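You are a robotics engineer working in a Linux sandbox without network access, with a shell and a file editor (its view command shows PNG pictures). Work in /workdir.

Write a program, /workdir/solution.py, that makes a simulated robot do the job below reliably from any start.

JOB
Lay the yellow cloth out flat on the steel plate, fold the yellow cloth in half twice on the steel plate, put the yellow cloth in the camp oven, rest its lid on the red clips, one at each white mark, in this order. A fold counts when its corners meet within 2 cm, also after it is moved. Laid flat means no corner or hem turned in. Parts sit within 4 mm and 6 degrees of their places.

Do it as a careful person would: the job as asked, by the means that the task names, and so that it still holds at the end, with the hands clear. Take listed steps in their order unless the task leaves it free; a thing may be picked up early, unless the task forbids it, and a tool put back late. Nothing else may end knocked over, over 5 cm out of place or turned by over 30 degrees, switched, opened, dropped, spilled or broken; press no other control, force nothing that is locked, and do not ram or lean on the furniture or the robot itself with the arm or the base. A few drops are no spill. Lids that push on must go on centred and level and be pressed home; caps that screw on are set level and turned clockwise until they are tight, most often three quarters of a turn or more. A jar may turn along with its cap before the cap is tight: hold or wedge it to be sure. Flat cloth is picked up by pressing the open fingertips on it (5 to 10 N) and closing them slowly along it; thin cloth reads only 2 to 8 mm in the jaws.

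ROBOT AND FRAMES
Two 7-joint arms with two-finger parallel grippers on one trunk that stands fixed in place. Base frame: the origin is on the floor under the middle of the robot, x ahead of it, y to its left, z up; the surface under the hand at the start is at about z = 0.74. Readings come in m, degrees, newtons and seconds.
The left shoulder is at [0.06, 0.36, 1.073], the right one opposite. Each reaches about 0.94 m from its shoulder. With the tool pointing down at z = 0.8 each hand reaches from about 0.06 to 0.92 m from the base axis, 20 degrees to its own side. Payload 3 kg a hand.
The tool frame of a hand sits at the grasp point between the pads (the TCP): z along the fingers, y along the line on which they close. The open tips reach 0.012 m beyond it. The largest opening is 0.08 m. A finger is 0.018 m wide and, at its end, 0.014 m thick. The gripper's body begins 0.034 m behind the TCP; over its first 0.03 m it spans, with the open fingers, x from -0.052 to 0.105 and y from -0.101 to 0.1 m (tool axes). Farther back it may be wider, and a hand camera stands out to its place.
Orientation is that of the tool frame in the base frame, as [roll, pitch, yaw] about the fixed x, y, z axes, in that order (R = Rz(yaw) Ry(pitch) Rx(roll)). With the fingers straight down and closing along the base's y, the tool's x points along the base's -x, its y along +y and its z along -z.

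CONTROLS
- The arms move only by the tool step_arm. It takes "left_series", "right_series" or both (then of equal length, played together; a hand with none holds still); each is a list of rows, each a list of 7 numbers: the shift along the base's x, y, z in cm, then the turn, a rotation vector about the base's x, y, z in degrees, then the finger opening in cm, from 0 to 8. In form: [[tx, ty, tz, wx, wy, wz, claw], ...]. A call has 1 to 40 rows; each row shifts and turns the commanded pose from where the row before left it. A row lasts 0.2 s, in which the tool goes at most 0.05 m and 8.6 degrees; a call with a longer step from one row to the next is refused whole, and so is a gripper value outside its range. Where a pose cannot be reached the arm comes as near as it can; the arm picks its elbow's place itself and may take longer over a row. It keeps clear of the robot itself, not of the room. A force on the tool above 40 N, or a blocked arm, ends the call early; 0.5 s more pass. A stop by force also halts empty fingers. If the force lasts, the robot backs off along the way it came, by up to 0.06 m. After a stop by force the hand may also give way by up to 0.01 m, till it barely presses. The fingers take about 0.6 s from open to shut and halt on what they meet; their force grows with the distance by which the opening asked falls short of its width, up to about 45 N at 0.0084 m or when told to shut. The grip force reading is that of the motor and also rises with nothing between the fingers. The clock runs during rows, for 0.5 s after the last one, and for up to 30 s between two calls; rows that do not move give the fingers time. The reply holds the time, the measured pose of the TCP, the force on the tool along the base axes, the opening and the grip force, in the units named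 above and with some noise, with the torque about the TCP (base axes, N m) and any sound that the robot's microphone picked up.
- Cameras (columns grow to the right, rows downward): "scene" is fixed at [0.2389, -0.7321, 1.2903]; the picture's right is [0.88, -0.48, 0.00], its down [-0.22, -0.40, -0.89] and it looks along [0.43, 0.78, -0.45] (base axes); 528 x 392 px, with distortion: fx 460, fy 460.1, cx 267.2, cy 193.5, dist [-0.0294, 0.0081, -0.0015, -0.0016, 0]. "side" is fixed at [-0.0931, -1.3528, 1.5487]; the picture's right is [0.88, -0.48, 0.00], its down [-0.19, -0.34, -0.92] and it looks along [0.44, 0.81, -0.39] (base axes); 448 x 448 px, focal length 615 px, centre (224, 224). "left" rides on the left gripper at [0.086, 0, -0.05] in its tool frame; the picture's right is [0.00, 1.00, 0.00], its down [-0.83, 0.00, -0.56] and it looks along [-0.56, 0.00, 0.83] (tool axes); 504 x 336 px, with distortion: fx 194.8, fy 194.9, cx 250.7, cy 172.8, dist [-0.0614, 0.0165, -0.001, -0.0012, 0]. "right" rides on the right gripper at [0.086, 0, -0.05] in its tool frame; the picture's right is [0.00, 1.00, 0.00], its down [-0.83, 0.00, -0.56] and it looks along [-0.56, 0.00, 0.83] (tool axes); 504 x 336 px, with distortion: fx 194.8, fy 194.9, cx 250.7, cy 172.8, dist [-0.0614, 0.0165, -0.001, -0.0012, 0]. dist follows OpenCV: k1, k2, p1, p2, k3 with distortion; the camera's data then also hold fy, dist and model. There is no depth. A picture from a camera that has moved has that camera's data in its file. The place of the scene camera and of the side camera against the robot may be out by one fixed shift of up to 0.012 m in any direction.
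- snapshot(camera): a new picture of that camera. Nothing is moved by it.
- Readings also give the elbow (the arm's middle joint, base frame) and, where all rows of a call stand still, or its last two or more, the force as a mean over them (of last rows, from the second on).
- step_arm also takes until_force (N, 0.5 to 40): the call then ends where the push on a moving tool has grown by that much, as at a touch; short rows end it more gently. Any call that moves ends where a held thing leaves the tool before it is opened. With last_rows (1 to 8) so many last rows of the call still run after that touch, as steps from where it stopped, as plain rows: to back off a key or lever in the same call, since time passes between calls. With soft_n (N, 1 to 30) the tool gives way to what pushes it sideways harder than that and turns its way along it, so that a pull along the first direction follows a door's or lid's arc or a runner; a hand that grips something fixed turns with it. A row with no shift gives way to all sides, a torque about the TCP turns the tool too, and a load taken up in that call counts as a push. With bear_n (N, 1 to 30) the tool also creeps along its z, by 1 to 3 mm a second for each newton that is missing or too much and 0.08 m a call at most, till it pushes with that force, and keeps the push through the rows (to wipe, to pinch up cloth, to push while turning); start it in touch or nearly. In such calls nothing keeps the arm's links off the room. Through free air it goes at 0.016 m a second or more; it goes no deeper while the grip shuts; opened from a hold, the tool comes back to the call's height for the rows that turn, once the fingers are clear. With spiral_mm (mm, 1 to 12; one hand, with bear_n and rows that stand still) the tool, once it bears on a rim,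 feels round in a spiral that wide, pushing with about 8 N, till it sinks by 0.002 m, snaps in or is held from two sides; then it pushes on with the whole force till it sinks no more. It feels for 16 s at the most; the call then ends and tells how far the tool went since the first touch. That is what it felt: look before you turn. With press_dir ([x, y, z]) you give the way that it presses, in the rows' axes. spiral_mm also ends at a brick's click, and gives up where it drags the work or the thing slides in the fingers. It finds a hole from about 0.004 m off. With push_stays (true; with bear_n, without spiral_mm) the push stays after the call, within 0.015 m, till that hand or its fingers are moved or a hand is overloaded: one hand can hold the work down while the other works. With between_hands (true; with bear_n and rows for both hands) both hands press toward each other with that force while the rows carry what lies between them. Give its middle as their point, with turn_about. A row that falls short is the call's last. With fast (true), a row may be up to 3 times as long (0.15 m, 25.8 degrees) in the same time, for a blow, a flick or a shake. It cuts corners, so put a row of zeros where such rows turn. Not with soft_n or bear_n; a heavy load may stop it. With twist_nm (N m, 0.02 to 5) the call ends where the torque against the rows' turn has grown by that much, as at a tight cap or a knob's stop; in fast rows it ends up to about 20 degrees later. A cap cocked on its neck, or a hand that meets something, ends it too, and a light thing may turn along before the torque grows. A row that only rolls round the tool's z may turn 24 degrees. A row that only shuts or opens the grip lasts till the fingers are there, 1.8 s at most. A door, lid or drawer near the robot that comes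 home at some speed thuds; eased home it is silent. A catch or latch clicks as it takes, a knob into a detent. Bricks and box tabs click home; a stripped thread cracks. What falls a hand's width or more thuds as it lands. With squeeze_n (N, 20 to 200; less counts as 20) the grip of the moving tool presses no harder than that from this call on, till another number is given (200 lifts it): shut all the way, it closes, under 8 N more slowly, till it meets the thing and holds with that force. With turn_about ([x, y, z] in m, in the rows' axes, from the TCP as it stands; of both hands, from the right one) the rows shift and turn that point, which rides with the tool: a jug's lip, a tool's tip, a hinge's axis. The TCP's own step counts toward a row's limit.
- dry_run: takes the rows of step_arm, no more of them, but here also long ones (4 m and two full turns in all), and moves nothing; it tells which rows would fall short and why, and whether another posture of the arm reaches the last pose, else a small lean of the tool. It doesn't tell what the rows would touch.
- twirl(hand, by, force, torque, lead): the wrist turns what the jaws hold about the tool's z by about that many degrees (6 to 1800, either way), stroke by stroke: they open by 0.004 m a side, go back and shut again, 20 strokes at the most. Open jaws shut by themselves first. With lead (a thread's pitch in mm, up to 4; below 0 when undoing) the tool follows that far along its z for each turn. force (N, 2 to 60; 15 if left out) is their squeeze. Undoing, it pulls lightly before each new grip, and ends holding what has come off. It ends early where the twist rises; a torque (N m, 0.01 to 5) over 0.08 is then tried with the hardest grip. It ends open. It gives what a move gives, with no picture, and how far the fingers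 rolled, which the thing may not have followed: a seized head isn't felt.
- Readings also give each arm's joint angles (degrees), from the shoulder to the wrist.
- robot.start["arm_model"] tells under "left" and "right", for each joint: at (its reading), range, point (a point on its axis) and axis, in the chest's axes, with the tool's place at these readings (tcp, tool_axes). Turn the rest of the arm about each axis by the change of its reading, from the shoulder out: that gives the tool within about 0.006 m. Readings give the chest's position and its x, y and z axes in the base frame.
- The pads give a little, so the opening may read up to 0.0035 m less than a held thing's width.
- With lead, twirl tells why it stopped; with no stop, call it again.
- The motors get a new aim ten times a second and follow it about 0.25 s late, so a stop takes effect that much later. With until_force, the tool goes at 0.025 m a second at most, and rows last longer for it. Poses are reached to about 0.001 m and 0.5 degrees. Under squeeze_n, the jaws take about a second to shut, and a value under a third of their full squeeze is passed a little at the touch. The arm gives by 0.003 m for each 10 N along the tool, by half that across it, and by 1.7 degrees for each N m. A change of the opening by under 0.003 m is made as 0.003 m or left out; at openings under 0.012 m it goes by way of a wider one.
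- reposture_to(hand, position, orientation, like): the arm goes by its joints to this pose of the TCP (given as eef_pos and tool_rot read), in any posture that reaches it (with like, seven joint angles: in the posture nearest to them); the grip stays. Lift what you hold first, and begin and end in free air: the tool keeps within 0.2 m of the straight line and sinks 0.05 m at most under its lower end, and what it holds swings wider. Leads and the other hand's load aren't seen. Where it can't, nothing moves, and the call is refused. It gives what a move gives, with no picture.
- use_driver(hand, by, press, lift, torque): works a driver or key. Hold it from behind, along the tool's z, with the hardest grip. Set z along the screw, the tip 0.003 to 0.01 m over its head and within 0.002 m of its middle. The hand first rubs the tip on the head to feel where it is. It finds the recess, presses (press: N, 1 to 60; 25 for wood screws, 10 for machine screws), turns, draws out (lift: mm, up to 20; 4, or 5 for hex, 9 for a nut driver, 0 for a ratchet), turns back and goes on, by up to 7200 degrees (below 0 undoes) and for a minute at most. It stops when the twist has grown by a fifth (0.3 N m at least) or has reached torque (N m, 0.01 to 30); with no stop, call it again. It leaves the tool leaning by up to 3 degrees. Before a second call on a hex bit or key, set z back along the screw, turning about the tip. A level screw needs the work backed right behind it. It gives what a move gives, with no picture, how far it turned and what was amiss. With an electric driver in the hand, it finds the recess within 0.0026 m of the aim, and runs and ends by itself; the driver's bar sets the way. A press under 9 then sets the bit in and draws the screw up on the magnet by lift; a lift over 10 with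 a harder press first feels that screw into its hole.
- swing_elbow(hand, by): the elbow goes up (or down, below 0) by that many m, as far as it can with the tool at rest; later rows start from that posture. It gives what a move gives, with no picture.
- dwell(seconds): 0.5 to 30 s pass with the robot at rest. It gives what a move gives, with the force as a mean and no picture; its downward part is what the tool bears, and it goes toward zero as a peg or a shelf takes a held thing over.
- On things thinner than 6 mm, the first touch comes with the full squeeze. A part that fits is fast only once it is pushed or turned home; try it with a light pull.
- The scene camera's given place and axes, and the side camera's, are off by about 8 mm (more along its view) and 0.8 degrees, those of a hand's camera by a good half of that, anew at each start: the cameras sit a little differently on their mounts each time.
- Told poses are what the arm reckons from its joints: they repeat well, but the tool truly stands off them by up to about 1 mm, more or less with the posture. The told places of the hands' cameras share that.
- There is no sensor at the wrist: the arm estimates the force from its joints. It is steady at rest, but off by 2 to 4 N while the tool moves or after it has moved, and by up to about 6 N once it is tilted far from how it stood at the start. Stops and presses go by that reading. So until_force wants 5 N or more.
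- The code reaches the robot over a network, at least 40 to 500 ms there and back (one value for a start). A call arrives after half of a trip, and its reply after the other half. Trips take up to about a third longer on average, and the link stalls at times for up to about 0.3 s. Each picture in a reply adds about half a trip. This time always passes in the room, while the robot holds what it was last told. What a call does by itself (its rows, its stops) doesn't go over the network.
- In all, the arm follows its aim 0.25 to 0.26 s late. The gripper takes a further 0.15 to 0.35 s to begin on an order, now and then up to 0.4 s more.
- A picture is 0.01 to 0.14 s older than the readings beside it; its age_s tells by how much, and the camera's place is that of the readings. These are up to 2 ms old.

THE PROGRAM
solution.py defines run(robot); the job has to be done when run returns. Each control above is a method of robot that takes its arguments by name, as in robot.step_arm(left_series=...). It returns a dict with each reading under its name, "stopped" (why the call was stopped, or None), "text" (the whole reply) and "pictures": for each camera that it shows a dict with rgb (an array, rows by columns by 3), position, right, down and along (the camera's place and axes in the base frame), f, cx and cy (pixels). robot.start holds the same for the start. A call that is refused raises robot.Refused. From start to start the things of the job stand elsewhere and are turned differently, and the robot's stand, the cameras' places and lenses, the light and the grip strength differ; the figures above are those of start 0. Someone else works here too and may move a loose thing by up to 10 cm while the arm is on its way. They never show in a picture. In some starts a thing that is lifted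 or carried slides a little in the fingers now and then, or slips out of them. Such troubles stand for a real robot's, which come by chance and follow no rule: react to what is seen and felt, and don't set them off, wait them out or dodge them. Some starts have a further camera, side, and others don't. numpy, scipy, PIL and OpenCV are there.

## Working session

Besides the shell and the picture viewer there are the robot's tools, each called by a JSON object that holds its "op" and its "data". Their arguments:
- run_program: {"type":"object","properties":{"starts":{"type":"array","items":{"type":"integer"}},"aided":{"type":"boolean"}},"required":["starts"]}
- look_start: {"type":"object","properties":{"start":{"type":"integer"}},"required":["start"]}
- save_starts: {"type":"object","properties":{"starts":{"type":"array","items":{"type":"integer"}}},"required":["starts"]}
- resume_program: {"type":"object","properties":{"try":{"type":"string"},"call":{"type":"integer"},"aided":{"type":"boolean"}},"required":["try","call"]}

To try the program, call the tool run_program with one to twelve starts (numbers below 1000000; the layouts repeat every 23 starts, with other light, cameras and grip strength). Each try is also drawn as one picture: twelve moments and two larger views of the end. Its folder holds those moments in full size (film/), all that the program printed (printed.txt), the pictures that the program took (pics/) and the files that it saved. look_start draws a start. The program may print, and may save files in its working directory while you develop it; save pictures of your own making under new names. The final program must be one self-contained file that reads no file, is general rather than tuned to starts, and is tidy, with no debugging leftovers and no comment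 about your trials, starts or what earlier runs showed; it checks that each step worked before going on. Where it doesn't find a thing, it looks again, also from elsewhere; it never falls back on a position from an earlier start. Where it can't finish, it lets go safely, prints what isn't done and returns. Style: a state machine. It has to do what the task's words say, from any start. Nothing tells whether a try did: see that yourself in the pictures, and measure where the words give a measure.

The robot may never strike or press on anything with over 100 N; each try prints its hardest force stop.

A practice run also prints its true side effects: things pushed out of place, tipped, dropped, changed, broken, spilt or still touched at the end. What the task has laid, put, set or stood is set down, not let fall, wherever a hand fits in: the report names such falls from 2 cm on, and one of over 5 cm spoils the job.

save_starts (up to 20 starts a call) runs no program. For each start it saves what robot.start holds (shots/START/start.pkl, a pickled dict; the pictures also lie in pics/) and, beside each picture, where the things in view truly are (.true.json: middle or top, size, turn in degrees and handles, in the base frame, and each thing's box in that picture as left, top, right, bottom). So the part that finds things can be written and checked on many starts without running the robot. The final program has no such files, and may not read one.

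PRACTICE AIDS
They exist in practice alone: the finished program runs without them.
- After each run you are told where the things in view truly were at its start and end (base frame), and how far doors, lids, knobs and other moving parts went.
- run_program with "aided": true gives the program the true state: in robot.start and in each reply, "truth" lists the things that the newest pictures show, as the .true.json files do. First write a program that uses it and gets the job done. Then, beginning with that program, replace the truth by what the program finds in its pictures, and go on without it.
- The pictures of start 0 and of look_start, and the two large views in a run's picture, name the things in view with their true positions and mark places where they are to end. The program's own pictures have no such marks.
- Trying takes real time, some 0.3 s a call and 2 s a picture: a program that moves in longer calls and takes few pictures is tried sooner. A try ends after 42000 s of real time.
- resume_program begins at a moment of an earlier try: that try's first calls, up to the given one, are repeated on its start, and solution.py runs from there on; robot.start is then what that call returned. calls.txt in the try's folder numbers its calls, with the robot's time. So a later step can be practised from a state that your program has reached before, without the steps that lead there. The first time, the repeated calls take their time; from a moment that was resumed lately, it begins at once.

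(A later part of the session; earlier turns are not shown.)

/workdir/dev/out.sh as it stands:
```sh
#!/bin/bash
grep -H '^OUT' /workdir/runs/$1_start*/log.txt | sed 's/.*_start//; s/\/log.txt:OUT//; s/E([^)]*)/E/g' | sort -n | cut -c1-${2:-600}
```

```bash
cd /workdir/dev; ./out.sh 146 2500; cat t_cor.py; python3 t_cor.py 146
```

```text
316 0.33 h 0.65 d111 0.82 s0 0.82 o194 1.00 sm 0.99 s-103 0.88 s-105 0.80 d194 0.89 o196 1.04 sm 1.05 E F1[4 5] t F1[4 6] o ov15(-21 -2)(-16 -8) e35/40,43 tab12,18 F2[10]2.9/2.9:142+141(-4 -9)(-1 -1)(-1 -1) F2[10]:142+140(-4 -9)(-1 -1)(-1 -1) o OV[14]:140+138 0 /0.8 8 /1.3 0 /0.5 0 /0.3 0 /1.1 dz2 dz-0 lid(1 0 69)0/0 5 clips r0 t1 z0 a1
317 0.32 h 0.68 d109 0.82 s6 0.82 o161 1.05 sm 1.06 E F1[21 26] d81 0.47 unfold 0.37 h !hang 0.36 h 0.42 s12 0.42 d85 0.59 s-101 0.53 unfold 0.26 h 0.48 s-87 0.49 s-12 0.48 s-12 0.47 !spread 0.27 h 0.30 h 0.46 s-102 0.44 !spread 0.44 s-18 0.44 h 0.51 d154 0.86 s6 0.86 o183 0.94 sm 0.96 s-101 0.77 s-109 0.67 s24 0.70 s-36 0.66 d175 0.93 o195 0.92 sm 0.99 s164 0.95 s6 0.91 d191 0.84 s18 0.84 o193 1.00 sm 1.03 E 1.04 E 1.04 E 1.02 s75 1.01 s99 0.84 s-69 0.87 d194 0.91 o194 1.02 sm 1.04 E 1.04 E F1[8 21] t F1[8 19] o ov14(-21 -7)(-10 9) e37/34,39 tab8,16 F2[29]2.8/2.8:137+142(3 0)(15 -4)(7 -14) F2[29]:138+143(3 0)(15 -4)(7 -14) o OV[26]:140+139 !set_clip S r92 rake 4 -2 S r88 !find_clip S r93 rake 5 -2 S r87 AU/47:147 A139/-131:708 A-134/D:257 0 /1.1 0 /1.1 !set_clip !find_clip 0 /1.1 0 /0.5 0 /0.4 dz1 dz1 lid(-1 1 69)0/0 5 clips r1 t1 z0 a1
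318 0.32 h 0.60 s24 0.59 d96 0.84 s18 0.83 s6 0.83 o199 1.05 sm 1.05 E F1[5 6] t F1[5 6] o ov15(-19 -2)(-16 -5) e31/33,36 tab10,16 F2[8]2.7/3.0:141+140(-4 -4)(-1 -7)(-1 -1) F2[8]:140+140(-4 -4)(-1 -7)(-1 -1) o OV[11]:138+136 0 /0.5 -8 /1.8 !set_clip S r105 rake 7 -1 S r95 AU/135:157 A135/-135:573 A-134/D:298 0 /1.0 0 /1.2 0 /0.3 dz1 !rest_lid dz1 lid(1 -1 69)0/0 5 clips r1 t1 z0 a1
319 0.32 h 0.59 s12 0.61 d107 0.80 s6 0.79 o178 0.91 sm 0.91 s-107 0.88 d189 0.97 s0 0.97 o200 1.09 sm 1.08 E F1[4 7] t F1[5 7] o ov16(-23 -2)(-20 -4) e36/35,38 tab10,16 F2[8]2.6/2.6:141+142(-4 -4)(-5 -5)(-6 0) F2[8]:141+143(-4 -4)(-5 -5)(-6 0) o OV[10]:139+137 0 /0.6 0 /0.7 -8 /1.1 0 /1.3 0 /0.6 dz2 dz0 lid(0 0 69)0/0 5 clips r1 t2 z0 a1
320 0.33 h 0.62 s12 0.62 d141 0.77 s6 0.77 o181 0.94 sm 0.94 s-104 0.81 d193 0.93 s24 0.85 o209 1.03 sm 1.05 E 1.06 E Q1 0.98 s-97 0.94 s78 0.88 s-18 0.92 s0 0.92 d195 0.92 s12 0.92 o197 1.04 sm 1.04 E 1.05 sm 1.05 E Q2 1.03 sm 1.02 E F1[25 31] h 0.41 s-110 0.42 s-6 0.42 d96 0.39 unfold 0.50 h 0.63 s-106 0.65 !spread 0.22 h 0.35 h 0.51 h 0.51 h 0.48 d90 0.71 o166 0.86 sm 0.88 s-105 0.84 d194 0.89 o201 1.04 sm 1.04 E F1[3 6] t F1[3 5] o ov14(-19 0)(-14 -8) e40/40,46 tab11,14 F2[10]2.9/2.8:141+140(-7 -4)(-3 -3)(-3 0) F2[10]:141+140(-7 -4)(-3 -3)(-3 0) o OV[12]:139+138 0 /1.8 0 /0.3 0 /0.9 0 /0.8 0 /2.6 dz-0 dz1 lid(-1 -1 69)0/0 2 clips r1 t2 z0 a1
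321 0.33 h 0.60 s18 0.61 d96 0.80 o160 1.05 sm 1.05 E F1[13 13] t F1[13 13] o ov14(-18 -3)(-13 -2) e28/27,38 tab6,14 F2[23]2.5/2.4:140+141(8 3)(-3 -17)(4 -10) F2[23]:140+141(8 3)(-3 -17)(4 -10) o OV[25]:139+143 0 /1.0 0 /1.5 8 /0.7 0 /0.4 0 /0.5 dz1 dz-0 lid(1 1 69)0/0 5 clips r2 t1 z0 a1
322 0.33 h 0.66 s-42 0.65 d114 0.76 o175 0.85 sm 0.85 s73 0.84 d202 0.97 s6 0.97 o199 1.08 sm 1.07 E Q2 1.02 sm 1.03 E F1[5 5] t F1[4 5] o ov17(-23 -9)(-19 -4) !fold_again F1[2 11]3.1/3.2 in F1[2 5] in F1[2 4] o ov16(-24 -9)(-21 -3) !fold_again F1[1 6]2.9/3.1 in F1[2 4] in F1[2 4] o ov14(-21 -7)(-20 -2) !fold_again F1[2 7]2.9/3.2 in F1[2 4] R 0.46 unfold 0.31 h 0.45 s85 0.45 s0 0.45 s-36 0.45 s0 0.56 h 0.44 h 0.57 s0 0.59 s6 0.59 o175 1.06 sm 1.05 E 1.07 E 1.07 E Q2 0.86 s-18 0.88 s-12 0.88 s68 0.82 s-30 0.84 h 0.51 s-30 0.51 d128 0.79 o172 1.06 sm 1.06 E Q2 0.83 d195 0.91 o201 1.07 sm 1.05 E Q-1 0.98 s69 1.03 sm 1.04 E F1[7 15] t F1[7 15] o ov15(-23 5)(-18 -2) e38/36,47 tab13,20 F2[17]2.7/2.7:140+140(-9 -7)(-7 -4)(-8 -1) F2[17]:141+140(-9 -7)(-7 -4)(-8 -1) o OV[16]:140+137 0 /0.2 0 /2.2 0 /0.3 0 /0.9 0 /1.0 !fetch_lid dz-1 dz8 !rest_lid dz-0 lid(-1 0 69)0/0 5 clips r1 t1 z0 a5
323 0.32 h 0.60 d109 0.81 s0 0.80 o194 1.03 sm 1.03 s-103 1.03 d198 0.95 s18 0.94 o180 1.06 sm 1.05 E F1[4 9] t F1[4 8] o ov15(-20 -1)(-18 -3) e36/36,43 tab10,14 F2[9]2.4/2.7:140+140(-7 -5)(-6 -6)(-7 1) F2[9]:140+140(-7 -5)(-6 -6)(-7 1) o OV[12]:140+138 0 /0.7 8 /2.7 0 /0.9 0 /0.2 0 /1.5 dz0 dz0 lid(0 1 69)0/0 4 clips r1 t1 z0 a0
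324 0.33 h 0.64 d99 0.77 o181 0.94 sm 0.95 s-104 0.94 d195 0.96 s18 0.95 o194 1.07 sm 1.07 E F1[4 7] t F1[4 6] o ov15(-18 -3)(-18 0) e40/40,43 tab11,14 F2[9]2.6/2.7:139+140(-3 -3)(-3 -7)(-4 -1) F2[9]:139+140(-3 -3)(-3 -7)(-4 -1) o OV[9]:140+137 0 /1.1 0 /1.8 0 /1.0 0 /1.6 0 /0.8 dz0 dz0 lid(0 0 69)0/0 5 clips r1 t2 z0 a1
325 0.32 h 0.66 d111 0.81 s12 0.79 o194 1.04 sm 1.04 s-105 1.03 d192 0.96 s12 0.95 o199 1.03 sm 1.06 E F1[7 7] t F1[5 7] o ov15(-18 -1)(-15 -3) e32/34,41 tab9,14 F2[10]2.6/2.4:140+140(-7 -6)(-1 -4)(-2 1) F2[10]:139+140(-7 -6)(-1 -4)(-2 1) o OV[15]:140+139 0 /1.4 0 /1.0 0 /0.7 0 /0.4 0 /1.3 dz0 !rest_lid dz-0 dz-0 lid(1 0 69)0/0 5 clips r1 t1 z0 a1
326 0.32 h 0.64 s12 0.64 d84 0.72 o191 0.82 s-103 0.83 o196 1.07 sm 1.07 E 1.07 E Q1 1.06 E F1[6 11] t F1[6 11] o ov17(-19 -2)(-16 -9) e43/42,43 tab9,12 F2[6]2.8/2.5:138+142(-1 -1)(3 -4)(4 2) F2[6]:137+141(-1 -1)(3 -4)(4 2) o OV[16]:140+137 -8 /0.8 0 /2.1 0 /0.1 0 /1.5 0 /1.4 dz0 !rest_lid dz0 dz0 lid(0 0 69)0/0 5 clips r2 t2 z0 a1
327 0.32 h 0.60 s-42 0.60 d119 0.78 o195 1.02 sm 1.04 s164 0.83 s0 0.84 d194 0.91 s6 0.91 o199 0.97 sm 1.02 E 1.05 E s75 0.89 s0 0.95 s-166 0.78 s-18 0.79 d179 0.94 o201 1.06 sm 1.05 E 1.05 E 1.05 E F1[7 19] t F1[6 18] o ov13(-21 -2)(-15 -5) e31/38,45 tab12,21 F2[13]3.0/2.6:141+140(-7 -7)(-8 -5)(-10 -3) F2[13]:141+140(-7 -7)(-8 -5)(-10 -3) o OV[11]:139+139 -8 /0.8 0 /1.2 -8 /1.2 0 /1.5 0 /1.1 dz10 !fetch_lid dz-0 lid(1 1 69)0/0 5 clips r1 t2 z0 a1
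import re,glob,sys,numpy as np
def f(v): return '('+' '.join('%3.0f'%x for x in v)+')'
for fn in sorted(sum([glob.glob('/workdir/runs/%s_start*/log.txt'%r) for r in sys.argv[1:]],[])):
    rows=[]
    for l in open(fn):
        m=re.match(r'look (\d+) (\w+) \w+ \S+ (\(.*\)) ',l)
        if m: rows.append((m.group(2),np.array([[float(x) for x in p.split()] for p in re.findall(r'\(([^)]*)\)',m.group(3))])))
    tags=[t for t,_ in rows]
    if 'check_stowed' not in tags: continue
    i=len(tags)-1-tags[::-1].index('check_corners'); flat=rows[i][1]
    j=len(tags)-1-tags[::-1].index('fold_again'); strip=[r for t,r in rows[:j] if t=='offer_end'][-1]; stack=rows[j+1][1]; oven=rows[-1][1]
    c=flat.mean(0); key=lambda k:(flat[k,0]>c[0],flat[k,1]>c[1]); order=sorted(range(4),key=key)  # NR NL FR FL
    D=lambda Q:np.linalg.norm(Q[:,None]-Q[None],axis=2).max()
    D2=lambda Q:np.linalg.norm(Q[:,None,:2]-Q[None,:,:2],axis=2).max()
    print(fn[14:17],fn[23:26],'flat',f(flat[order,2]-741),'strip',f(strip[order,2]-741),'stack',''.join(f(q) for q in stack[order]-np.r_[stack.mean(0)[:2],741]),'%2.0f/%2.0f'%(D(stack),D2(stack)),'oven z',f(oven[order,2]-767),'%2.0f/%2.0f'%(D(oven),D2(oven)))
146 316 flat (  1  10   1   0) strip ( -2   6  -8   2) stack (  0   2   6)(  2   3   0)(  0   2   2)( -2  -6   1) 10/10 oven z (  6   0   2   1) 14/13
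146 317 flat (  9   4   2   0) strip (  9   8  -7   5) stack (  9   0  24)( -6   4   0)(  1 -10  25)( -3   4   2) 29/16 oven z (  8   0  14   4) 31/30
146 318 flat (  0   4   0   0) strip ( -2   5  -5   0) stack (  0   2   4)(  2   3   0)(  0  -4   3)( -2  -1   1)  8/ 7 oven z (  5   0   3   1)  9/ 9
146 319 flat (  0   0   0   1) strip ( -2   1  -4   0) stack ( -2   2   4)(  4   2   0)( -1  -3   3)( -0  -2   1)  8/ 7 oven z (  5   0   4   1) 11/10
146 320 flat (  3   0  11   2) strip (  0   2  -8   0) stack (  0   2  11)(  3   2   1)(  0  -1   4)( -4  -2   3) 10/ 8 oven z ( 10   0   3   3) 12/10
146 321 flat (  0   0   1   0) strip ( -3   1  -2   0) stack ( -2   6   1)(  6   9   1)(  2  -4   3)( -5 -11   2) 23/23 oven z (  2   1   3   2) 25/25
146 322 flat (  5   7   4   1) strip (  5   8  -2   0) stack ( -2   2  15)(  6   3   0)( -1  -1   9)( -3  -4   4) 17/11 oven z ( 12   0   8   5) 15/13
146 323 flat (  0   0   0   0) strip ( -1   1  -3   1) stack ( -2   4   4)(  5   2   0)( -1  -4   3)( -2  -2   1)  9/ 9 oven z (  5   0   4   1) 12/11
146 324 flat (  0   0   0   0) strip (  0   2  -3   0) stack ( -2   2   6)(  2   3   0)( -0  -4   5)( -0  -0   1)  9/ 8 oven z (  7   0   6   1)  9/ 7
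146 325 flat (  0   3   0   1) strip ( -1   4  -3   0) stack (  0   3   7)(  2   2   0)(  2  -2   6)( -4  -4   5) 10/ 9 oven z (  7   0   6   5) 15/15
146 326 flat (  0  12   2   0) strip ( -2  11  -9   0) stack (  2   3   3)( -2   1   0)(  2  -3   3)( -2  -0   1)  6/ 6 oven z (  5   0   4   2) 16/15
146 327 flat (  0  14   1   1) strip ( -2  16  -5   0) stack ( -4   1   7)(  6   4   0)( -2  -1   2)( -1  -3   1) 13/10 oven z (  7   0   2   0) 11/ 8
```

```bash
cd /workdir/dev; cat src/70_laundry.py
```

```text
# ---------------------------------------------------------------- handling the cloth

STRIP_HOME = (-0.113, 0.04)     # the place on the plate of the cloth folded once
STRIP_LANE = 0.015              # the v along which it is folded again
STRIP_END = 0.0155              # how far its end is to stand out over the table's edge for that
STACK_END = 0.025               # and that of the cloth folded twice, to be taken to the oven
HEM_SIDE = 0.025                # it is taken so far to the left of its middle, toward its four corners
NARROW = 0.15                   # closer together than this, both hands turn their cameras outward


class Laundry:
    """What the hands do to the cloth. Places are given in the plate's axes u and v."""

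    def __init__(self, arms, plate):
        self.arms, self.plate = arms, plate
        self.obstacles = []     # centre and radius of what the right hand has to keep clear of
        self.outward = False    # whether the right hand's camera points away from the left hand
        self.felt_z = plate.z   # the plate's height as last felt through the cloth

    def spot(self, u, v, height):
        return at(self.plate.point(u, v), self.plate.z + height)

    def aside(self, hand):
        return Pose(self.spot(-0.2, -0.03 + 0.33 * SIDE[hand], 0.25))

    def pair(self, middle, spacing, yaw=0.0, pitch=0.0, roll=0.0, opening=None):
        """Both hands side by side across the heading yaw, their fingers closing along it; roll lowers the left one."""
        swing = tipped(yaw, pitch) @ tipped(yaw - 90, roll)
        across = swing @ at(unit(yaw + 90), 0) * spacing / 2
        if self.outward:
            lean = np.interp(spacing, (CLOSEST, 0.105, NARROW), (20, 13, 10))
            right = tool(yaw + 90, np.interp(spacing, (0.13, NARROW), (20, 10)))
        else:
            lean = np.interp(spacing, (NARROW, 0.18), (15, 10))
            right = tool(yaw - 90, -lean)
        return {'left': Pose(middle + across, swing @ tool(yaw - 90, lean), opening),
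                'right': Pose(middle - across, swing @ right, opening)}

    def see(self, around=None):
        """Look down on the cloth, by default on the plate."""
        around = self.plate.point(-0.02, 0.04) if around is None else around
        arm = around - [0.125, 0] - SHOULDER['left']
        place = SHOULDER['left'] + arm * np.clip(length(arm), 0.5, 0.78) / length(arm)
        self.arms.rise(HANDS, self.plate.z + 0.1)
        self.arms.move({'right': self.aside('right'), 'left': Pose(at(self.arms.tcp('left'), self.plate.z + 0.14))})
        self.arms.travel({'left': Pose(at(place, self.plate.z + 0.275), tool(-179, -34), 8)})
        self.arms.move({'left': Pose()}, {'left': Pose()})
        return Cloth(self.arms.look('left'), around, 0.28, self.plate)

    def approach(self, hand, pose):
        """Bring one hand to just over a pose, with the other one out of its way."""
        other = HANDS[hand == 'left']
        self.arms.move({other: self.aside(other)})
        self.arms.travel({hand: Pose(at(pose.place, self.plate.z + 0.14), pose.axes, pose.opening)})
        self.arms.arrive({hand: Pose(at(pose.place, self.plate.z + 0.045), pose.axes)})

    def approach_pair(self, middle, spacing, yaw, opening):
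        """Bring both hands to just over a pair of points; sharp angles are taken only low down, where the arms clear each other."""
        def way(height, spacing, yaw):
            return self.pair(at(middle, self.plate.z + height), spacing, yaw, opening=opening)

        mild = max(yaw, -45)
        start = way(0.22, spacing, mild)
        for hand, pose in start.items():
            pose.place = self.spot(-0.12, 0.02 + 0.17 * SIDE[hand], 0.22)
        self.arms.travel(start)
        self.arms.move(way(0.15, spacing + 0.04, mild), way(0.13, spacing, mild), way(0.11, spacing, yaw))
        self.arms.arrive(way(0.045, spacing, yaw))

    def press(self, hands, force):
        arms = self.arms
        high = {hand: Pose(at(arms.tcp(hand), self.plate.z + 0.018)) for hand in hands if arms.tcp(hand)[2] > self.plate.z + 0.02}
        if high:
            arms.move(high, step=0.02)
        arms.work(hands, [arms.opening[hands[0]]] * 7, bear_n=force)

    def pinch(self, hands, drift=None, force=7):
        """Press open fingers on the cloth and close them; with drift, the finger on that side stays where it is."""
        arms, shift = self.arms, (0, 0, 0) if drift is None else at(drift * 0.0025, 0)
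        self.press(hands, force)
        for _ in range(4):
            widest = 100 * max(arms.width(hand) for hand in hands)
            with suppress(Slipped):
                arms.work(hands, [*np.arange(widest - 0.5, 0.2, -0.5), 0], shift, bear_n=force)
                break
        arms.shut(hands, bear_n=force)
        self.check_hold(hands)

    def check_hold(self, hands):
        if not all(self.arms.holds(hand) for hand in hands):
            raise Slipped('the cloth is not in the fingers')

    def let_go(self, hands, shift):
        self.arms.work(hands, [1, 2, 3, 4, 5, 5], shift)

    def put_down(self):
        """Lower onto the plate whatever hangs from the hands, and open them."""
        arms, plate = self.arms, self.plate
        hands = [hand for hand in HANDS if arms.holds(hand)]
        if hands:
            middle = np.mean([arms.tcp(hand) for hand in hands], 0)
            if middle[2] > plate.z + 0.04 or plate.local(middle)[0] < plate.brink + 0.02:
                v = 0.04 if 'left' in hands else -0.03
                path = (at(middle, max(middle[2], plate.z + 0.24)), self.spot(-0.15, v, 0.26), self.spot(-0.075, v, 0.06))
                with suppress(Trouble):
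                    for hand in set(HANDS) - set(hands):
                        arms.move({hand: Pose(arms.tcp(hand) + 0.04 * UP, opening=4)}, {hand: self.aside(hand)})
                for point in path:
                    shift = point - np.mean([arms.tcp(hand) for hand in hands], 0)
                    with suppress(Trouble):
                        arms.move({hand: Pose(arms.tcp(hand) + shift) for hand in hands}, step=0.03)
        with suppress(Trouble):
            self.let_go(HANDS, (0, 0, 0.003))

    def slide(self, grip, goal, turn):
        """Press the left hand's open fingers on the cloth at grip, carry that point to goal and turn it."""
        start = min(-15, 45 - abs(turn) / 2) - turn / 2
        self.approach('left', Pose(grip, tool(start), 8))
        self.press(('left',), 6)
        goal = at(goal, self.arms.tcp('left')[2])
        self.felt_z = goal[2] - TIP - 0.001
        self.arms.move({'left': Pose(goal, tool(start + np.clip(turn, -60, 60)))}, {'left': Pose(goal, tool(start + turn))},
                       step=0.008, turn=4, bear_n=6)

    def corner_heights(self, box):
        """How high each corner stands, from how its outline shifts between two views to either side of this one."""
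        arms, middle, aside, tips = self.arms, self.arms.tcp('left'), 0.13, []
        for side in (1, -1):
            arms.move({'left': Pose(middle + at(side * aside * unit(self.plate.yaw + 90), 0))}, {'left': Pose()}, {'left': Pose()})
            view = arms.look('left')
            outline = Cloth(view, box.centre, 0.2, self.plate).outline
            tips.append([((outline - box.centre) @ box.diagonal(k)).max() for k in range(4)])
        return np.subtract(*tips) * (-1, -1, 1, 1) * (view.place[2] - self.plate.z) / (np.sqrt(2) * aside)

    def iron(self, corner, outward):
        """Brush a raised corner outward with the shut left fingers, just clear of the cloth, and press it down."""
        arms, arm = self.arms, corner - SHOULDER['left']
        yaw = heading(arm) + (90 if heading(arm) > -12 and length(arm) > 0.72 else -90)
        axes = tipped(heading(arm), np.interp(length(arm), (0.77, 0.85), (0, 18))) @ tool(yaw)

        def tips(inside):
            return corner - inside * outward - TIP * axes[:2, 2]

        self.approach('left', Pose(tips(0.06), axes, 0))
        self.press(('left',), 4)
        clear = arms.tcp('left')[2] + 0.004
        arms.move({'left': Pose(at(arms.tcp('left'), clear))}, {'left': Pose(at(tips(0.014), clear))}, step=0.008)
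        with suppress(Unreachable):
            arms.work(('left',), [0] * 5, bear_n=8)

    def hang_by_one(self, place, inward):
        """Pick the cloth up at one point and draw it onto the plate over the table's edge."""
        arms, edge, lane = self.arms, self.plate.brink, 0.065
        arm = place - SHOULDER['left']
        if length(arm) < PLUMB_REACH:
            yaw = -63 + wrap(heading(inward) + 90 + 63, 180)
            side = np.sign(unit(yaw - 90) @ inward)
            self.approach('left', Pose(place, tool(yaw), 4))
            self.pinch(('left',), inward)
        else:
            side = 1
            self.approach('left', Pose(place, tool(heading(arm), 30), 4))
            self.pinch(('left',))
        axes, v = tool(self.plate.yaw - 90 * side), self.plate.local(place)[1]
        arms.move({'left': Pose(at(arms.tcp('left'), self.plate.z + 0.16))},
                  {'left': Pose(self.spot(edge + 0.06, 0.85 * v, 0.34))},
                  {'left': Pose(self.spot(edge + 0.06, 0.35 * v + 0.65 * lane, 0.34), axes)}, step=0.04)
        arms.work(('left',), [0] * 2)
        if arms.width('left') < 0.0015:
            raise Slipped('too little of the cloth is in the fingers')
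        out = -0.08 if arms.width('left') < 0.0042 else 0.045     # a thick bunch may slip: it stays over the table
        arms.move(*[{'left': Pose(self.spot(edge + u, lane, height))}
                    for u, height in ((out, 0.33), (out, 0.26), (out + 0.03, 0.16), (out + 0.13, 0.1), (0.23, 0.05))],
                  {'left': Pose(self.spot(edge + 0.31, lane, 0.035), tipped(self.plate.yaw, 15) @ axes)}, step=0.035)
        self.let_go(('left',), (0, 0, 0.003))

    def turns_outward(self, grips):
        return grips.spacing < NARROW or wrap(grips.yaw - self.plate.yaw) < -8

    def can_take(self, grips, spare=0.0):
        """Whether both hands get at these grips on the plate, with so much to spare."""
        yaw, outward = wrap(grips.yaw - self.plate.yaw), self.turns_outward(grips)
        left, right = grips.points
        bulk = [right + (0.12 if outward else 0.04) * unit(grips.yaw - 90), right + 0.09 * unit(grips.yaw)]
        room = all(length(point - centre) > radius + spare for point in bulk for centre, radius in self.obstacles)
        reach = all(length(point - SHOULDER[hand]) < PLUMB_REACH - 0.01 - spare for hand, point in zip(HANDS, grips.points))
        on_plate = all(u > 0.018 + spare - self.plate.half[0] and abs(v) < self.plate.half[1] - 0.018 - spare
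                       for u, v in self.plate.local([left, right]))
        return room and reach and on_plate and -65 + 400 * spare < yaw < (5 if outward else 25) - 400 * spare

    def way_to_take(self, cloth, grips):
        """The least shift and turn of the cloth about its middle after which the grips can be taken; None if there is none."""
        def cost(move):
            return np.hypot(*move[:2]) + 0.0012 * abs(move[2])

        steps = np.arange(-0.12, 0.121, 0.015)
        for u, v, turn in sorted(product(steps, steps, range(-60, 61, 6)), key=cost):
            shift = self.plate.point(u, v) - self.plate.centre
            if self.can_take(grips.moved(cloth.centre, shift, turn), 0.014):
                return shift, turn
        return None

    def take_hem(self, grips):
        """Pinch a hem with both hands, lift it and pull it taut; returns the hands' spacing."""
        arms = self.arms
        self.outward = self.turns_outward(grips)
        self.approach_pair(grips.middle, grips.spacing, grips.yaw, 4)
        self.pinch(HANDS, unit(grips.yaw))
        middle = (arms.tcp('left') + arms.tcp('right')) / 2
        spacing = grips.spacing + 0.002
        high = self.spot(-0.14, 0.04, 0.22)
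        arms.move(self.pair(at(middle, self.plate.z + 0.08), spacing, grips.yaw), self.pair(high, spacing, self.plate.yaw), step=0.03)
        widest = CLOTH - np.maximum(grips.margins, 0.035).sum()
        if widest > spacing + 0.005:
            arms.move(self.pair(high, widest, self.plate.yaw), step=0.002, until_force=5)
            spacing = length(arms.tcp('left') - arms.tcp('right')) - 0.003
        self.check_hold(HANDS)
        return spacing

    def lane(self, overhang, spacing):
        """The v along which to carry a hem, so that the cloth lands on the plate and the right hand has room."""
        return max(0.02 - overhang, spacing / 2 - (0.005 if self.outward else 0.09))

    def draw_over_edge(self, spacing, overhang):
        """Hang the cloth beyond the table's edge and draw it onto the plate; its far hem comes to lie nearest."""
        def way(u, height, pitch=0, roll=0, yaw=0):
            return self.pair(self.spot(self.plate.brink + u, v, height), spacing, self.plate.yaw + yaw, pitch, roll)

        v, roll = self.lane(overhang, spacing), np.clip(200 * overhang, -15, 15)
        self.arms.move(way(0.05, 0.28, 0, roll), way(-0.05, 0.29, 0, roll), way(-0.06, 0.18, 0, roll), step=0.04)
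        self.check_hold(HANDS)
        self.arms.move(way(0.01, 0.13, 0, roll), way(0.14, 0.08, 5, roll / 2), way(0.21, 0.05, 15, 0, -4),
                       way(0.25, 0.034, 25, 0, -8), step=0.03)
        self.let_go(HANDS, (0, 0, 0.002))

    def lay_out(self, spacing, overhang):
        """Lift the cloth by its hem over the far side of the plate and lay it down toward the robot."""
        def way(u, height, pitch=0):
            return self.pair(self.spot(u, v, height), spacing, self.plate.yaw, pitch)

        arms, v = self.arms, self.lane(overhang, spacing)
        arms.move(way(-0.04, 0.25, 15), way(0.04, 0.275, 35), way(0.085, 0.27, 45), step=0.04)
        arms.move(way(0.1, 0.26, 50), step=0.007)
        arms.work(HANDS, [0] * 3)
        self.check_hold(HANDS)
        arms.move(way(0.095, 0.245, 50), way(0.035, 0.21, 35), step=0.02)
        arms.move(way(-0.045, 0.13, 15), way(-0.115, 0.06), way(-0.142, 0.04), way(-0.145, 0.019), step=0.03)
        arms.work(HANDS, [0] * 2, bear_n=3)
        arms.work(HANDS, np.arange(0.7, 4.8, 0.5), at(-0.0027 * unit(self.plate.yaw), 0), bear_n=3)

    def fold_square(self, box):
        """Lift the flat cloth by the line that halves it, and draw the two hanging halves onto the plate over the table's edge."""
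        def way(u, height, pitch=0):
            return self.pair(self.spot(u, STRIP_HOME[1], height), spacing, self.plate.yaw, pitch)

        arms, spacing, middle = self.arms, 0.2, box.centre - 0.0045 * unit(box.yaw)
        edge, crease = self.plate.brink, STRIP_HOME[0] + CLOTH / 4 - 0.0175
        self.outward = False
        self.approach_pair(middle, spacing, box.yaw, 3.5)
        self.pinch(HANDS)
        arms.move(self.pair(at(middle, self.plate.z + 0.11), spacing, box.yaw), way(STRIP_HOME[0], 0.17), step=0.02)
        self.check_hold(HANDS)
        arms.move(way(edge - 0.055, 0.165), way(edge - 0.055, 0.06), step=0.025)
        arms.move(way(edge + 0.03, 0.05), way(crease - 0.022, 0.04, 5), way(crease, 0.026, 5), step=0.02)
        arms.work(HANDS, [1, 2, 3, 3])
        arms.move(way(crease + 0.028, 0.028, 5), way(crease + 0.028, 0.05, 5), step=0.012)

    def end_pair(self, u, v, height, pitch, opening=0, turn=0):
        """Both hands at the strip's end, given by the tips of their nearer fingers; u counts from the table's edge."""
        yaw = self.plate.yaw + turn
        swing, across = tipped(yaw, pitch), at(0.053 * unit(yaw + 90), 0)
        middle = at(self.plate.point(self.plate.brink + u, v), self.felt_z + height) + swing @ at(opening / 200 * unit(yaw), TIP)
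        return {hand: Pose(middle + SIDE[hand] * across, swing @ tool(yaw - 90 * SIDE[hand], 15), opening) for hand in HANDS}

    def take_end(self, overhang, v, turn):
        """Raise the end of the strip that stands out over the table's edge with the nearer fingers, and take it by its faces."""
        def way(u, height, pitch=26, opening=8):
            return self.end_pair(u, v - 0.002, height, pitch, opening, turn)

        arms, u = self.arms, min(0.006 - overhang, -0.005)
        start = way(0, 0, 0)
        for hand, pose in start.items():
            pose.place = self.spot(-0.12, 0.02 + 0.17 * SIDE[hand], 0.22)
        arms.travel(start)
        arms.move(way(0.05, 0.15, 0), way(0, 0.08, 10), way(-0.03, 0.03), way(-0.03, -0.026), step=0.025, turn=5)
        arms.arrive(way(u, -0.026), step=0.008)
        arms.move(way(u, 0.011), way(u, 0.011), step=0.003)
        with suppress(Slipped):
            arms.move(way(u, 0.012, opening=0), step=0.002)
        arms.shut(HANDS)
        PIC(self, 'pinch')
        if not all(0.0019 < arms.width(hand) < 0.0031 for hand in HANDS):
            arms.move(way(u, 0.012, opening=3), way(-0.03, 0.012, opening=4), way(-0.02, 0.07, 10, 4), step=0.005)
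            raise Trouble('the fingers do not hold just the two layers')

    def free_end(self, v):
        """How far from the table's edge the free end of the held strip lies, and the v of its middle."""
        ends, sides = [], []
        for hand in HANDS:
            cloth = Cloth(self.arms.look(hand), self.plate.point(self.plate.brink + 0.08, v), 0.11, self.plate, self.plate.z + 0.001)
            ahead, aside = ((self.plate.local(cloth.outline) - (self.plate.brink, v)) * (1, SIDE[hand])).T
            own = (0.015 < aside) & (aside < 0.05)
            ends.append(np.median(ahead[own & (ahead < ahead[own].min() + 0.01)]) + BLUR)
            sides.append(SIDE[hand] * np.median(aside[(aside > 0.03) & (np.abs(ahead - ends[-1] - 0.025) < 0.012)]))
        LOGEND(self, v, ends, sides)
        return np.mean(ends), v + np.mean(sides) + 0.0025

    def fold_strip(self, v):
        """Hang the strip from its held end, draw its free end onto the plate, and lay the held end back on that."""
        def way(u, height, pitch=0, opening=0):
            return self.end_pair(u, v - 0.002, height, pitch, opening)

        arms = self.arms
        arms.move(way(0.01, 0.07, 20), way(0.03, 0.16, 10), way(0.02, 0.27, 5), step=0.02, turn=5)
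        self.check_hold(HANDS)
        arms.move(way(-0.055, 0.28), way(-0.055, 0.2), way(0.02, 0.15), way(0.1, 0.135), way(0.207, 0.135),
                  way(0.175, 0.128, 8), way(0.14, 0.105, 16), way(0.14, 0.105, 16), step=0.02, turn=5)
        self.check_hold(HANDS)
        end, v = self.free_end(v)
        arms.move(way(end + 0.06, 0.06, 24), step=0.012)
        arms.arrive(way(end + 0.017, 0.016, 26), step=0.008)
        PIC(self, 'placed')
        arms.move(*[way(end + u, 0.016, 26, opening) for u, opening in ((0.014, 1), (0.008, 2), (-0.002, 3))], step=0.002)
        arms.move(way(end - 0.01, 0.06, 15, 3), step=0.012)

    def take_overhang(self, v):
        """Take all layers by their faces where they stand out over the table's edge, and lift the cloth."""
        def tips(u, height, tilt, opening=None):
            axes = tipped(self.plate.yaw, tilt) @ tool(self.plate.yaw + 90)
            return {'right': Pose(self.spot(self.plate.brink + u, v + HEM_SIDE, height) - TIP * axes[:, 2], axes, opening)}

        arms = self.arms
        arms.move({'left': self.aside('left')})
        arms.travel(tips(0.02, 0.15, 0, 7))
        arms.move(tips(-0.02, 0.07, 50), tips(-0.035, 0.003, 50), step=0.03)
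        arms.arrive(tips(0.012, 0.001, 50), step=0.012)
        with suppress(Slipped):
            arms.move(tips(-0.003, 0.005, 50, 0), step=0.002)
        arms.shut(('right',))
        if arms.width('right') < 0.002:
            raise Slipped('not all layers of the cloth are in the fingers')
        arms.move(tips(0.02, 0.065, 38), tips(0.06, 0.13, 15), tips(0.09, 0.18, 0), step=0.015, turn=5)
        self.check_hold(('right',))

    def lay_in(self, oven):
        """Draw the hanging cloth over the rim and onto the oven's floor."""
        arms, across = self.arms, heading(oven.centre - SHOULDER['right']) - 78

        def way(ahead, height):
            place = oven.centre + ahead * unit(across) + HEM_SIDE * unit(across - 90)
            return {'right': Pose(at(place, self.plate.z + RIM_TOP + height), tool(across + 270))}

        arms.move(way(-0.19, 0.1), way(-0.18, 0.075), step=0.015, turn=5)
        self.check_hold(('right',))
        arms.move(way(-0.11, 0.05), way(-0.04, 0.003), way(-0.005, -0.02), way(0.033, -0.026), step=0.012)
        arms.work(('right',), [1, 2, 3, 4, 4])
        arms.rise(('right',), self.plate.z + RIM_TOP + 0.1)

    def take_out(self, oven):
        """Pinch the cloth in the middle of the oven and put it back on the plate."""
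        arms, axes = self.arms, tool(180, -15)

        def tips(height):
            return {'right': Pose(at(oven.centre, self.plate.z + OVEN_FLOOR + height) - TIP * axes[:, 2], axes, 4)}

        arms.travel(tips(0.13))
        arms.move(tips(0.012), step=0.005, until_force=10)
        arms.work(('right',), [4] * 5, bear_n=7)
        with suppress(Slipped):
            arms.work(('right',), np.arange(3.5, -0.1, -0.5), bear_n=7)
        arms.shut(('right',), bear_n=7)
        arms.rise(('right',), self.plate.z + RIM_TOP + 0.2)
        self.put_down()
```

```bash
cd /workdir/dev; cat src/40_cloth.py; cat t_str.py; python3 t_str.py 146
```

```text
# ---------------------------------------------------------------- the cloth

CLOTH = 0.273                   # side of the square cloth
CHECK = CLOTH / 10              # period of its gingham
GRIP_DEPTH = 0.026              # how far inside a hem the TCP is set down for a pinch
BLUR = 0.003                    # how far the outline seen lies outside the true one
CLOSEST = 0.086                 # least spacing of the two hands


@dataclass
class Hem:
    """A straight piece of hem that lies open; the cloth is on the left of the way from start to end."""
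    start: np.ndarray
    end: np.ndarray
    shade: int                  # 1 where the outermost stripe is yellow, -1 where it is white
    leg_at_start: float = 0.0   # length of the hem that it meets in a corner, if any
    leg_at_end: float = 0.0

    @property
    def span(self):
        return length(self.end - self.start)

    @property
    def along(self):
        return (self.end - self.start) / self.span

    @property
    def inward(self):
        return np.array([-self.along[1], self.along[0]])


@dataclass
class Grips:
    """Two pinch points on one hem, the left one first when the hem faces the robot."""
    points: list
    margins: np.ndarray         # from each to the end of what is seen of the hem
    corners: np.ndarray         # whether that end is a corner of the cloth
    worth: float                # their spacing, less what had to be given up in safe distance

    @property
    def yaw(self):
        return heading(self.points[0] - self.points[1]) - 90

    @property
    def spacing(self):
        return length(self.points[0] - self.points[1])

    @property
    def middle(self):
        return (self.points[0] + self.points[1]) / 2

    @property
    def whole(self):
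        return self.spacing + self.margins.sum() > CLOTH - 0.012

    def moved(self, pivot, shift, turn):
        points = [pivot + shift + spin(UP, turn)[:2, :2] @ (point - pivot) for point in self.points]
        return Grips(points, self.margins, self.corners, self.worth)

    def overhang(self, spacing):
        """How far the middle of the whole hem lies to the left of the middle between the hands."""
        hidden = CLOTH - spacing - self.margins.sum()
        return (self.margins[0] - self.margins[1] + hidden * (int(self.corners[1]) - int(self.corners[0]))) / 2


@dataclass
class Box:
    """The rectangle that the outline follows; sides and corners count from the far one, leftward."""
    centre: np.ndarray
    yaw: float
    size: np.ndarray            # along yaw and across it
    side_gaps: np.ndarray       # how far the outline strays from each side
    corner_gaps: np.ndarray     # how far it keeps from each corner

    def fits(self, long, short, play, corner_play):
        """Whether the outline is a rectangle with these sides."""
        return (np.abs(np.sort(self.size) - (short, long)).max() < 0.012
                and (self.side_gaps < play).all() and (self.corner_gaps < corner_play).all())

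    def diagonal(self, k):
        """The way out over a corner."""
        return unit(self.yaw + 45 + 90 * k)

    def corner(self, k):
        signs = np.array([(1, 1), (-1, 1), (-1, -1), (1, -1)][k])
        return self.centre + (signs * self.size / 2) @ np.array([unit(self.yaw), unit(self.yaw + 90)])


class Cloth:
    """The cloth as one view shows it: its outline and the hems along that outline."""

    def __init__(self, view, centre, reach, plate, z=None):
        self.plan = Plan(view, centre, reach, (z or plate.z) + 0.001, 0.001)
        colours = cv2.GaussianBlur(self.plan.colours, (0, 0), 0.8)
        self.warm = np.nan_to_num(colours[..., WARM])
        not_red = colours[..., GREEN] > -0.3
        yellow = cv2.morphologyEx(np.uint8((self.warm > 0.78) & not_red), cv2.MORPH_OPEN, disc(1))
        on_table = plate.local(self.plan.xy)[..., 0] > plate.brink + 0.007
        mask = np.uint8((self.warm > 0.1) & not_red & on_table) & cv2.dilate(yellow, disc(25))
        mask = cv2.morphologyEx(cv2.morphologyEx(mask, cv2.MORPH_OPEN, disc(2)), cv2.MORPH_CLOSE, disc(10))
        labels, _ = ndimage.label(mask)
        counts = np.bincount(labels[yellow > 0], minlength=2)[1:]
        if counts.max() < 600:
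            raise Unseen('the cloth is not in sight')
        self.mask = ndimage.binary_fill_holes(labels == 1 + np.argmax(counts))
        blind = np.pad(np.isnan(colours[..., WARM]), 1, constant_values=True)
        self.whole = not (cv2.dilate(np.uint8(blind), disc(3))[1:-1, 1:-1] & self.mask).any()
        self.overhangs = plate.local(self.plan.xy[self.mask])[:, 0].min() < plate.brink + 0.009
        self.area = self.mask.sum() * self.plan.step ** 2
        self.centre = self.plan.xy[self.mask].mean(0)
        contour = max(cv2.findContours(np.uint8(self.mask), cv2.RETR_EXTERNAL, cv2.CHAIN_APPROX_NONE)[0], key=len)
        self.outline = self.plan.points(contour[::1 if cv2.contourArea(contour, oriented=True) > 0 else -1, 0])

    def box(self):
        (x, y), size, yaw = cv2.minAreaRect(np.float32(1000 * self.outline))
        size = np.array(size[::1 if abs(wrap(yaw, 180)) <= 45 else -1]) / 1000
        centre, yaw = np.array([x, y]) / 1000, wrap(yaw, 90)
        for _ in range(3):
            offsets, slopes, gaps = [], [], []
            for k in range(4):
                out, along = ((self.outline - centre) @ unit(yaw + 90 * (k + j)) for j in (0, 1))
                side = (out > 0) & (np.abs(along) < size[1 - k % 2] / 2 - 0.022)
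                if side.sum() < 10:
                    return Box(centre, yaw, size, np.ones(4), np.ones(4))
                out, along = out[side], along[side]
                offsets.append(np.percentile(out, 65))
                gaps.append(np.abs(out - offsets[-1]).max())
                slopes.append((np.polyfit(along, out, 1)[0], np.ptp(along) ** 2 / (np.std(out) + 0.001)))
            offsets, slopes = np.array(offsets), np.array(slopes)
            centre = centre + (offsets[:2] - offsets[2:]) / 2 @ np.array([unit(yaw), unit(yaw + 90)])
            size = offsets[:2] + offsets[2:]
            yaw -= np.degrees(np.average(slopes[:, 0], weights=slopes[:, 1]))
        box = Box(centre, yaw, size - 2 * BLUR, np.array(gaps), None)
        box.corner_gaps = np.array([0 if self.covers(box.corner(k)) else np.linalg.norm(self.outline - box.corner(k), axis=1).min()
                                    for k in range(4)])
        return box

    def _straight_stretches(self):
        """Evenly spaced points along each nearly straight stretch of the outline, and the way inward from it."""
        smooth = np.float32(1000 * ndimage.gaussian_filter1d(self.outline, 2.5, axis=0, mode='wrap'))
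        bends = sorted(np.argmin(np.abs(smooth - p).sum(1)) for p in cv2.approxPolyDP(smooth, 3.5, True))
        for first, last in zip(bends, bends[1:] + [bends[0] + len(smooth)]):
            points = np.take(self.outline, np.arange(first, last + 1), axis=0, mode='wrap')
            if length(points[-1] - points[0]) > 0.02:
                middle, along = fit_line(points)
                along *= np.sign(along @ (points[-1] - points[0]))
                inward = np.array([-along[1], along[0]])
                ticks = np.arange((points[0] - middle) @ along, (points[-1] - middle) @ along, 0.001)
                bow = np.polyfit((points - middle) @ along, (points - middle) @ inward, 2 if len(ticks) > 80 else 1)
                yield middle + ticks[:, None] * along + np.polyval(bow, ticks)[:, None] * inward, inward

    def hems(self, checks=2):
        """Hems, in order round the outline: behind them so many checks run parallel, beginning with a whole stripe."""
        depths = 0.004 + np.arange(27 * checks) * CHECK / 27
        pieces = []
        for line, inward in self._straight_stretches():
            warm = self.plan.read(self.warm, line[:, None] + depths[:, None] * inward)
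            waves = (warm * np.exp(-2j * np.pi * (depths / CHECK - 0.25))).reshape(-1, checks, 27).mean(2)
            waves = ndimage.uniform_filter1d(waves, 27, axis=0, mode='reflect')
            runs = []
            for shade, blur in ((1, 0.0026), (-1, 0.0013)):
                depth = blur - np.angle(shade * waves * np.exp(2j * np.pi * blur / CHECK)) * CHECK / (2 * np.pi)
                good = ((np.abs(depth - blur) < 0.0033) & (np.abs(waves) > 0.06)).all(1)
                for run, in ndimage.find_objects(ndimage.label(good)[0]):
                    if run.stop - run.start >= 18:
                        ends = line[[run.start, run.stop - 1]] + depth[run, 0].mean() * inward
                        runs.append((run.start, Hem(ends[0], ends[1], shade)))
            pieces += [hem for _, hem in sorted(runs, key=lambda run: run[0])]
        return join_hems(pieces)

    def covers(self, point):
        return self.plan.read(self.mask, np.array([point]))[0] > 0.5

    def single_grips(self):
        """Pinch points for one hand, each with the way inward: near corners first, then on hems, then on the bare outline."""
        def worth(hem):
            leg = max(hem.leg_at_start, hem.leg_at_end)
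            return hem.span + 0.2 * (leg > 0) + 0.5 * leg

        for hem in sorted(self.hems(1), key=worth, reverse=True):
            along = 0.04 if hem.leg_at_start else hem.span - 0.04 if hem.leg_at_end else hem.span / 2
            yield hem.start + along * hem.along + GRIP_DEPTH * hem.inward, hem.inward
        for point in self.outline[::len(self.outline) // 6]:
            inward = unit(heading(self.centre - point))
            yield point + GRIP_DEPTH * inward, inward

    def hem_grips(self):
        """For each hem, pleated or not, that is open far enough: where two hands can pinch one layer of it."""
        hems = self.hems()
        for k, first in enumerate(hems):
            last = None
            for hem in hems[k:] + hems[:k]:
                if last and not (hem.shade == last.shade and length(hem.start - last.end) < 0.07
                                 and abs(wrap(heading(hem.along) - heading(first.along))) < 30):
                    break
                last = hem
                span, legs = length(last.end - first.start), np.array([first.leg_at_start, last.leg_at_end])
                corners = (legs > 0.06) & ((legs == legs.max()) | (span > CLOTH - 0.02))
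                ends = ((first.start, first.along, first.inward), (last.end, -last.along, last.inward))
                wanted, least = np.array([(0.04, 0.033) if corner else
                                          (0.016, 0.012) if self.covers(end - 0.025 * along + 0.012 * inward) else
                                          (0.032, 0.025) for corner, (end, along, inward) in zip(corners, ends)]).T
                share = max(0.0, (CLOSEST + wanted.sum() - span) / (wanted - least).sum())
                if share <= 1:
                    margins = wanted + share * (least - wanted)
                    points = [end + m * along + GRIP_DEPTH * inward for m, (end, along, inward) in zip(margins, ends)]
                    yield Grips(points, margins, corners, span - wanted.sum())


def join_hems(hems):
    """Join pieces that are in line with each other, and mark the corners where two hems meet."""
    def meeting(a, b):
        return length(b.start - a.end), wrap(heading(b.along) - heading(a.along))

    k = 0
    while len(hems) > 1 and k < len(hems):
        a, b = hems[k - 1], hems[k]
        gap, turn = meeting(a, b)
        if gap < 0.035 and abs(turn) < 16 and a.shade == b.shade and abs((b.start - a.end) @ a.inward) < 0.007:
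            a.end = b.end
            del hems[k]
        else:
            k += 1
    for a, b in zip(hems, hems[1:] + hems[:1]):
        gap, turn = meeting(a, b)
        if gap < 0.045 and abs(turn - 90) < 18:
            a.end = b.start = crossing(a.start, a.along, b.start, b.along)
            a.leg_at_end, b.leg_at_start = b.span, a.span
    return [hem for hem in hems if hem.span > 0.025]


import re,glob,sys,numpy as np
def f(v): return '('+' '.join('%3.0f'%x for x in v)+')'
A=[];E=[]
for fn in sorted(sum([glob.glob('/workdir/runs/%s_start*/log.txt'%r) for r in sys.argv[1:]],[])):
    rows=[]
    for l in open(fn):
        m=re.match(r'look (\d+) (\w+) \w+ \S+ (\(.*\)) ',l)
        if m: rows.append((m.group(2),np.array([[float(x) for x in p.split()] for p in re.findall(r'\(([^)]*)\)',m.group(3))]),float(l.split()[-2])))
        if l.startswith('ears'):
            g=[np.array(p.split(),float) for p in re.findall(r'\(([^)]*)\)',l)]; E.append(np.r_[g[0],g[1],g[2]])
    for i in range(len(rows)-1):
        if rows[i][0]=='check_corners' and rows[i+1][2]<0.6:
            flat,S=rows[i][1],rows[i+1][1]; c=flat.mean(0); o=sorted(range(4),key=lambda k:(flat[k,0]>c[0],flat[k,1]>c[1]))
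            d=np.r_[(S[o[2]]-S[o[0]])[:2],(S[o[3]]-S[o[1]])[:2]]; A.append(d); print(fn[14:17],fn[23:26],f(flat[o,2]-741),'FR-NR',f(d[:2]),'FL-NL',f(d[2:]))
print(np.median(A,0),np.std(A,0))
E=np.array(E); print(np.round((E[:,:4]-E[:,8:]).mean(0),1),np.round((E[:,:4]-E[:,8:]).std(0),1))
146 316 (  1  10   1   0) FR-NR ( -1   3) FL-NL (  4  -2)
146 317 (  0   3   1   0) FR-NR (-19  18) FL-NL ( 12  17)
146 317 (  9   4   2   0) FR-NR ( 12 -14) FL-NL (  0  -7)
146 318 (  0   4   0   0) FR-NR (  6   2) FL-NL (  3   1)
146 319 (  0   0   0   1) FR-NR (  6   4) FL-NL (  3  -2)
146 320 (  1  14   1   0) FR-NR (-20  15) FL-NL ( -6  26)
146 320 (  3   0  11   2) FR-NR (  2   2) FL-NL (  0   2)
146 321 (  0   0   1   0) FR-NR ( 12   6) FL-NL ( 11   6)
146 322 (  0   0   0   0) FR-NR (  2  -5) FL-NL (  2  -4)
146 322 (  5   7   4   1) FR-NR (  2   5) FL-NL (  7  11)
146 323 (  0   0   0   0) FR-NR (  8   3) FL-NL (  2   4)
146 324 (  0   0   0   0) FR-NR (  7   0) FL-NL (  4   0)
146 325 (  0   3   0   1) FR-NR (  6   2) FL-NL (  2   5)
146 326 (  0  12   2   0) FR-NR (  6   0) FL-NL ( -1   1)
146 327 (  0  14   1   1) FR-NR (  2   6) FL-NL (  3   7)
[6. 3. 3. 2.] [9.16127114 7.14485052 4.32768863 8.20298049]
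[ 1.8  0.7 -0.6 -1.7] [ 3.2  3.3  6.3 10.1]
```

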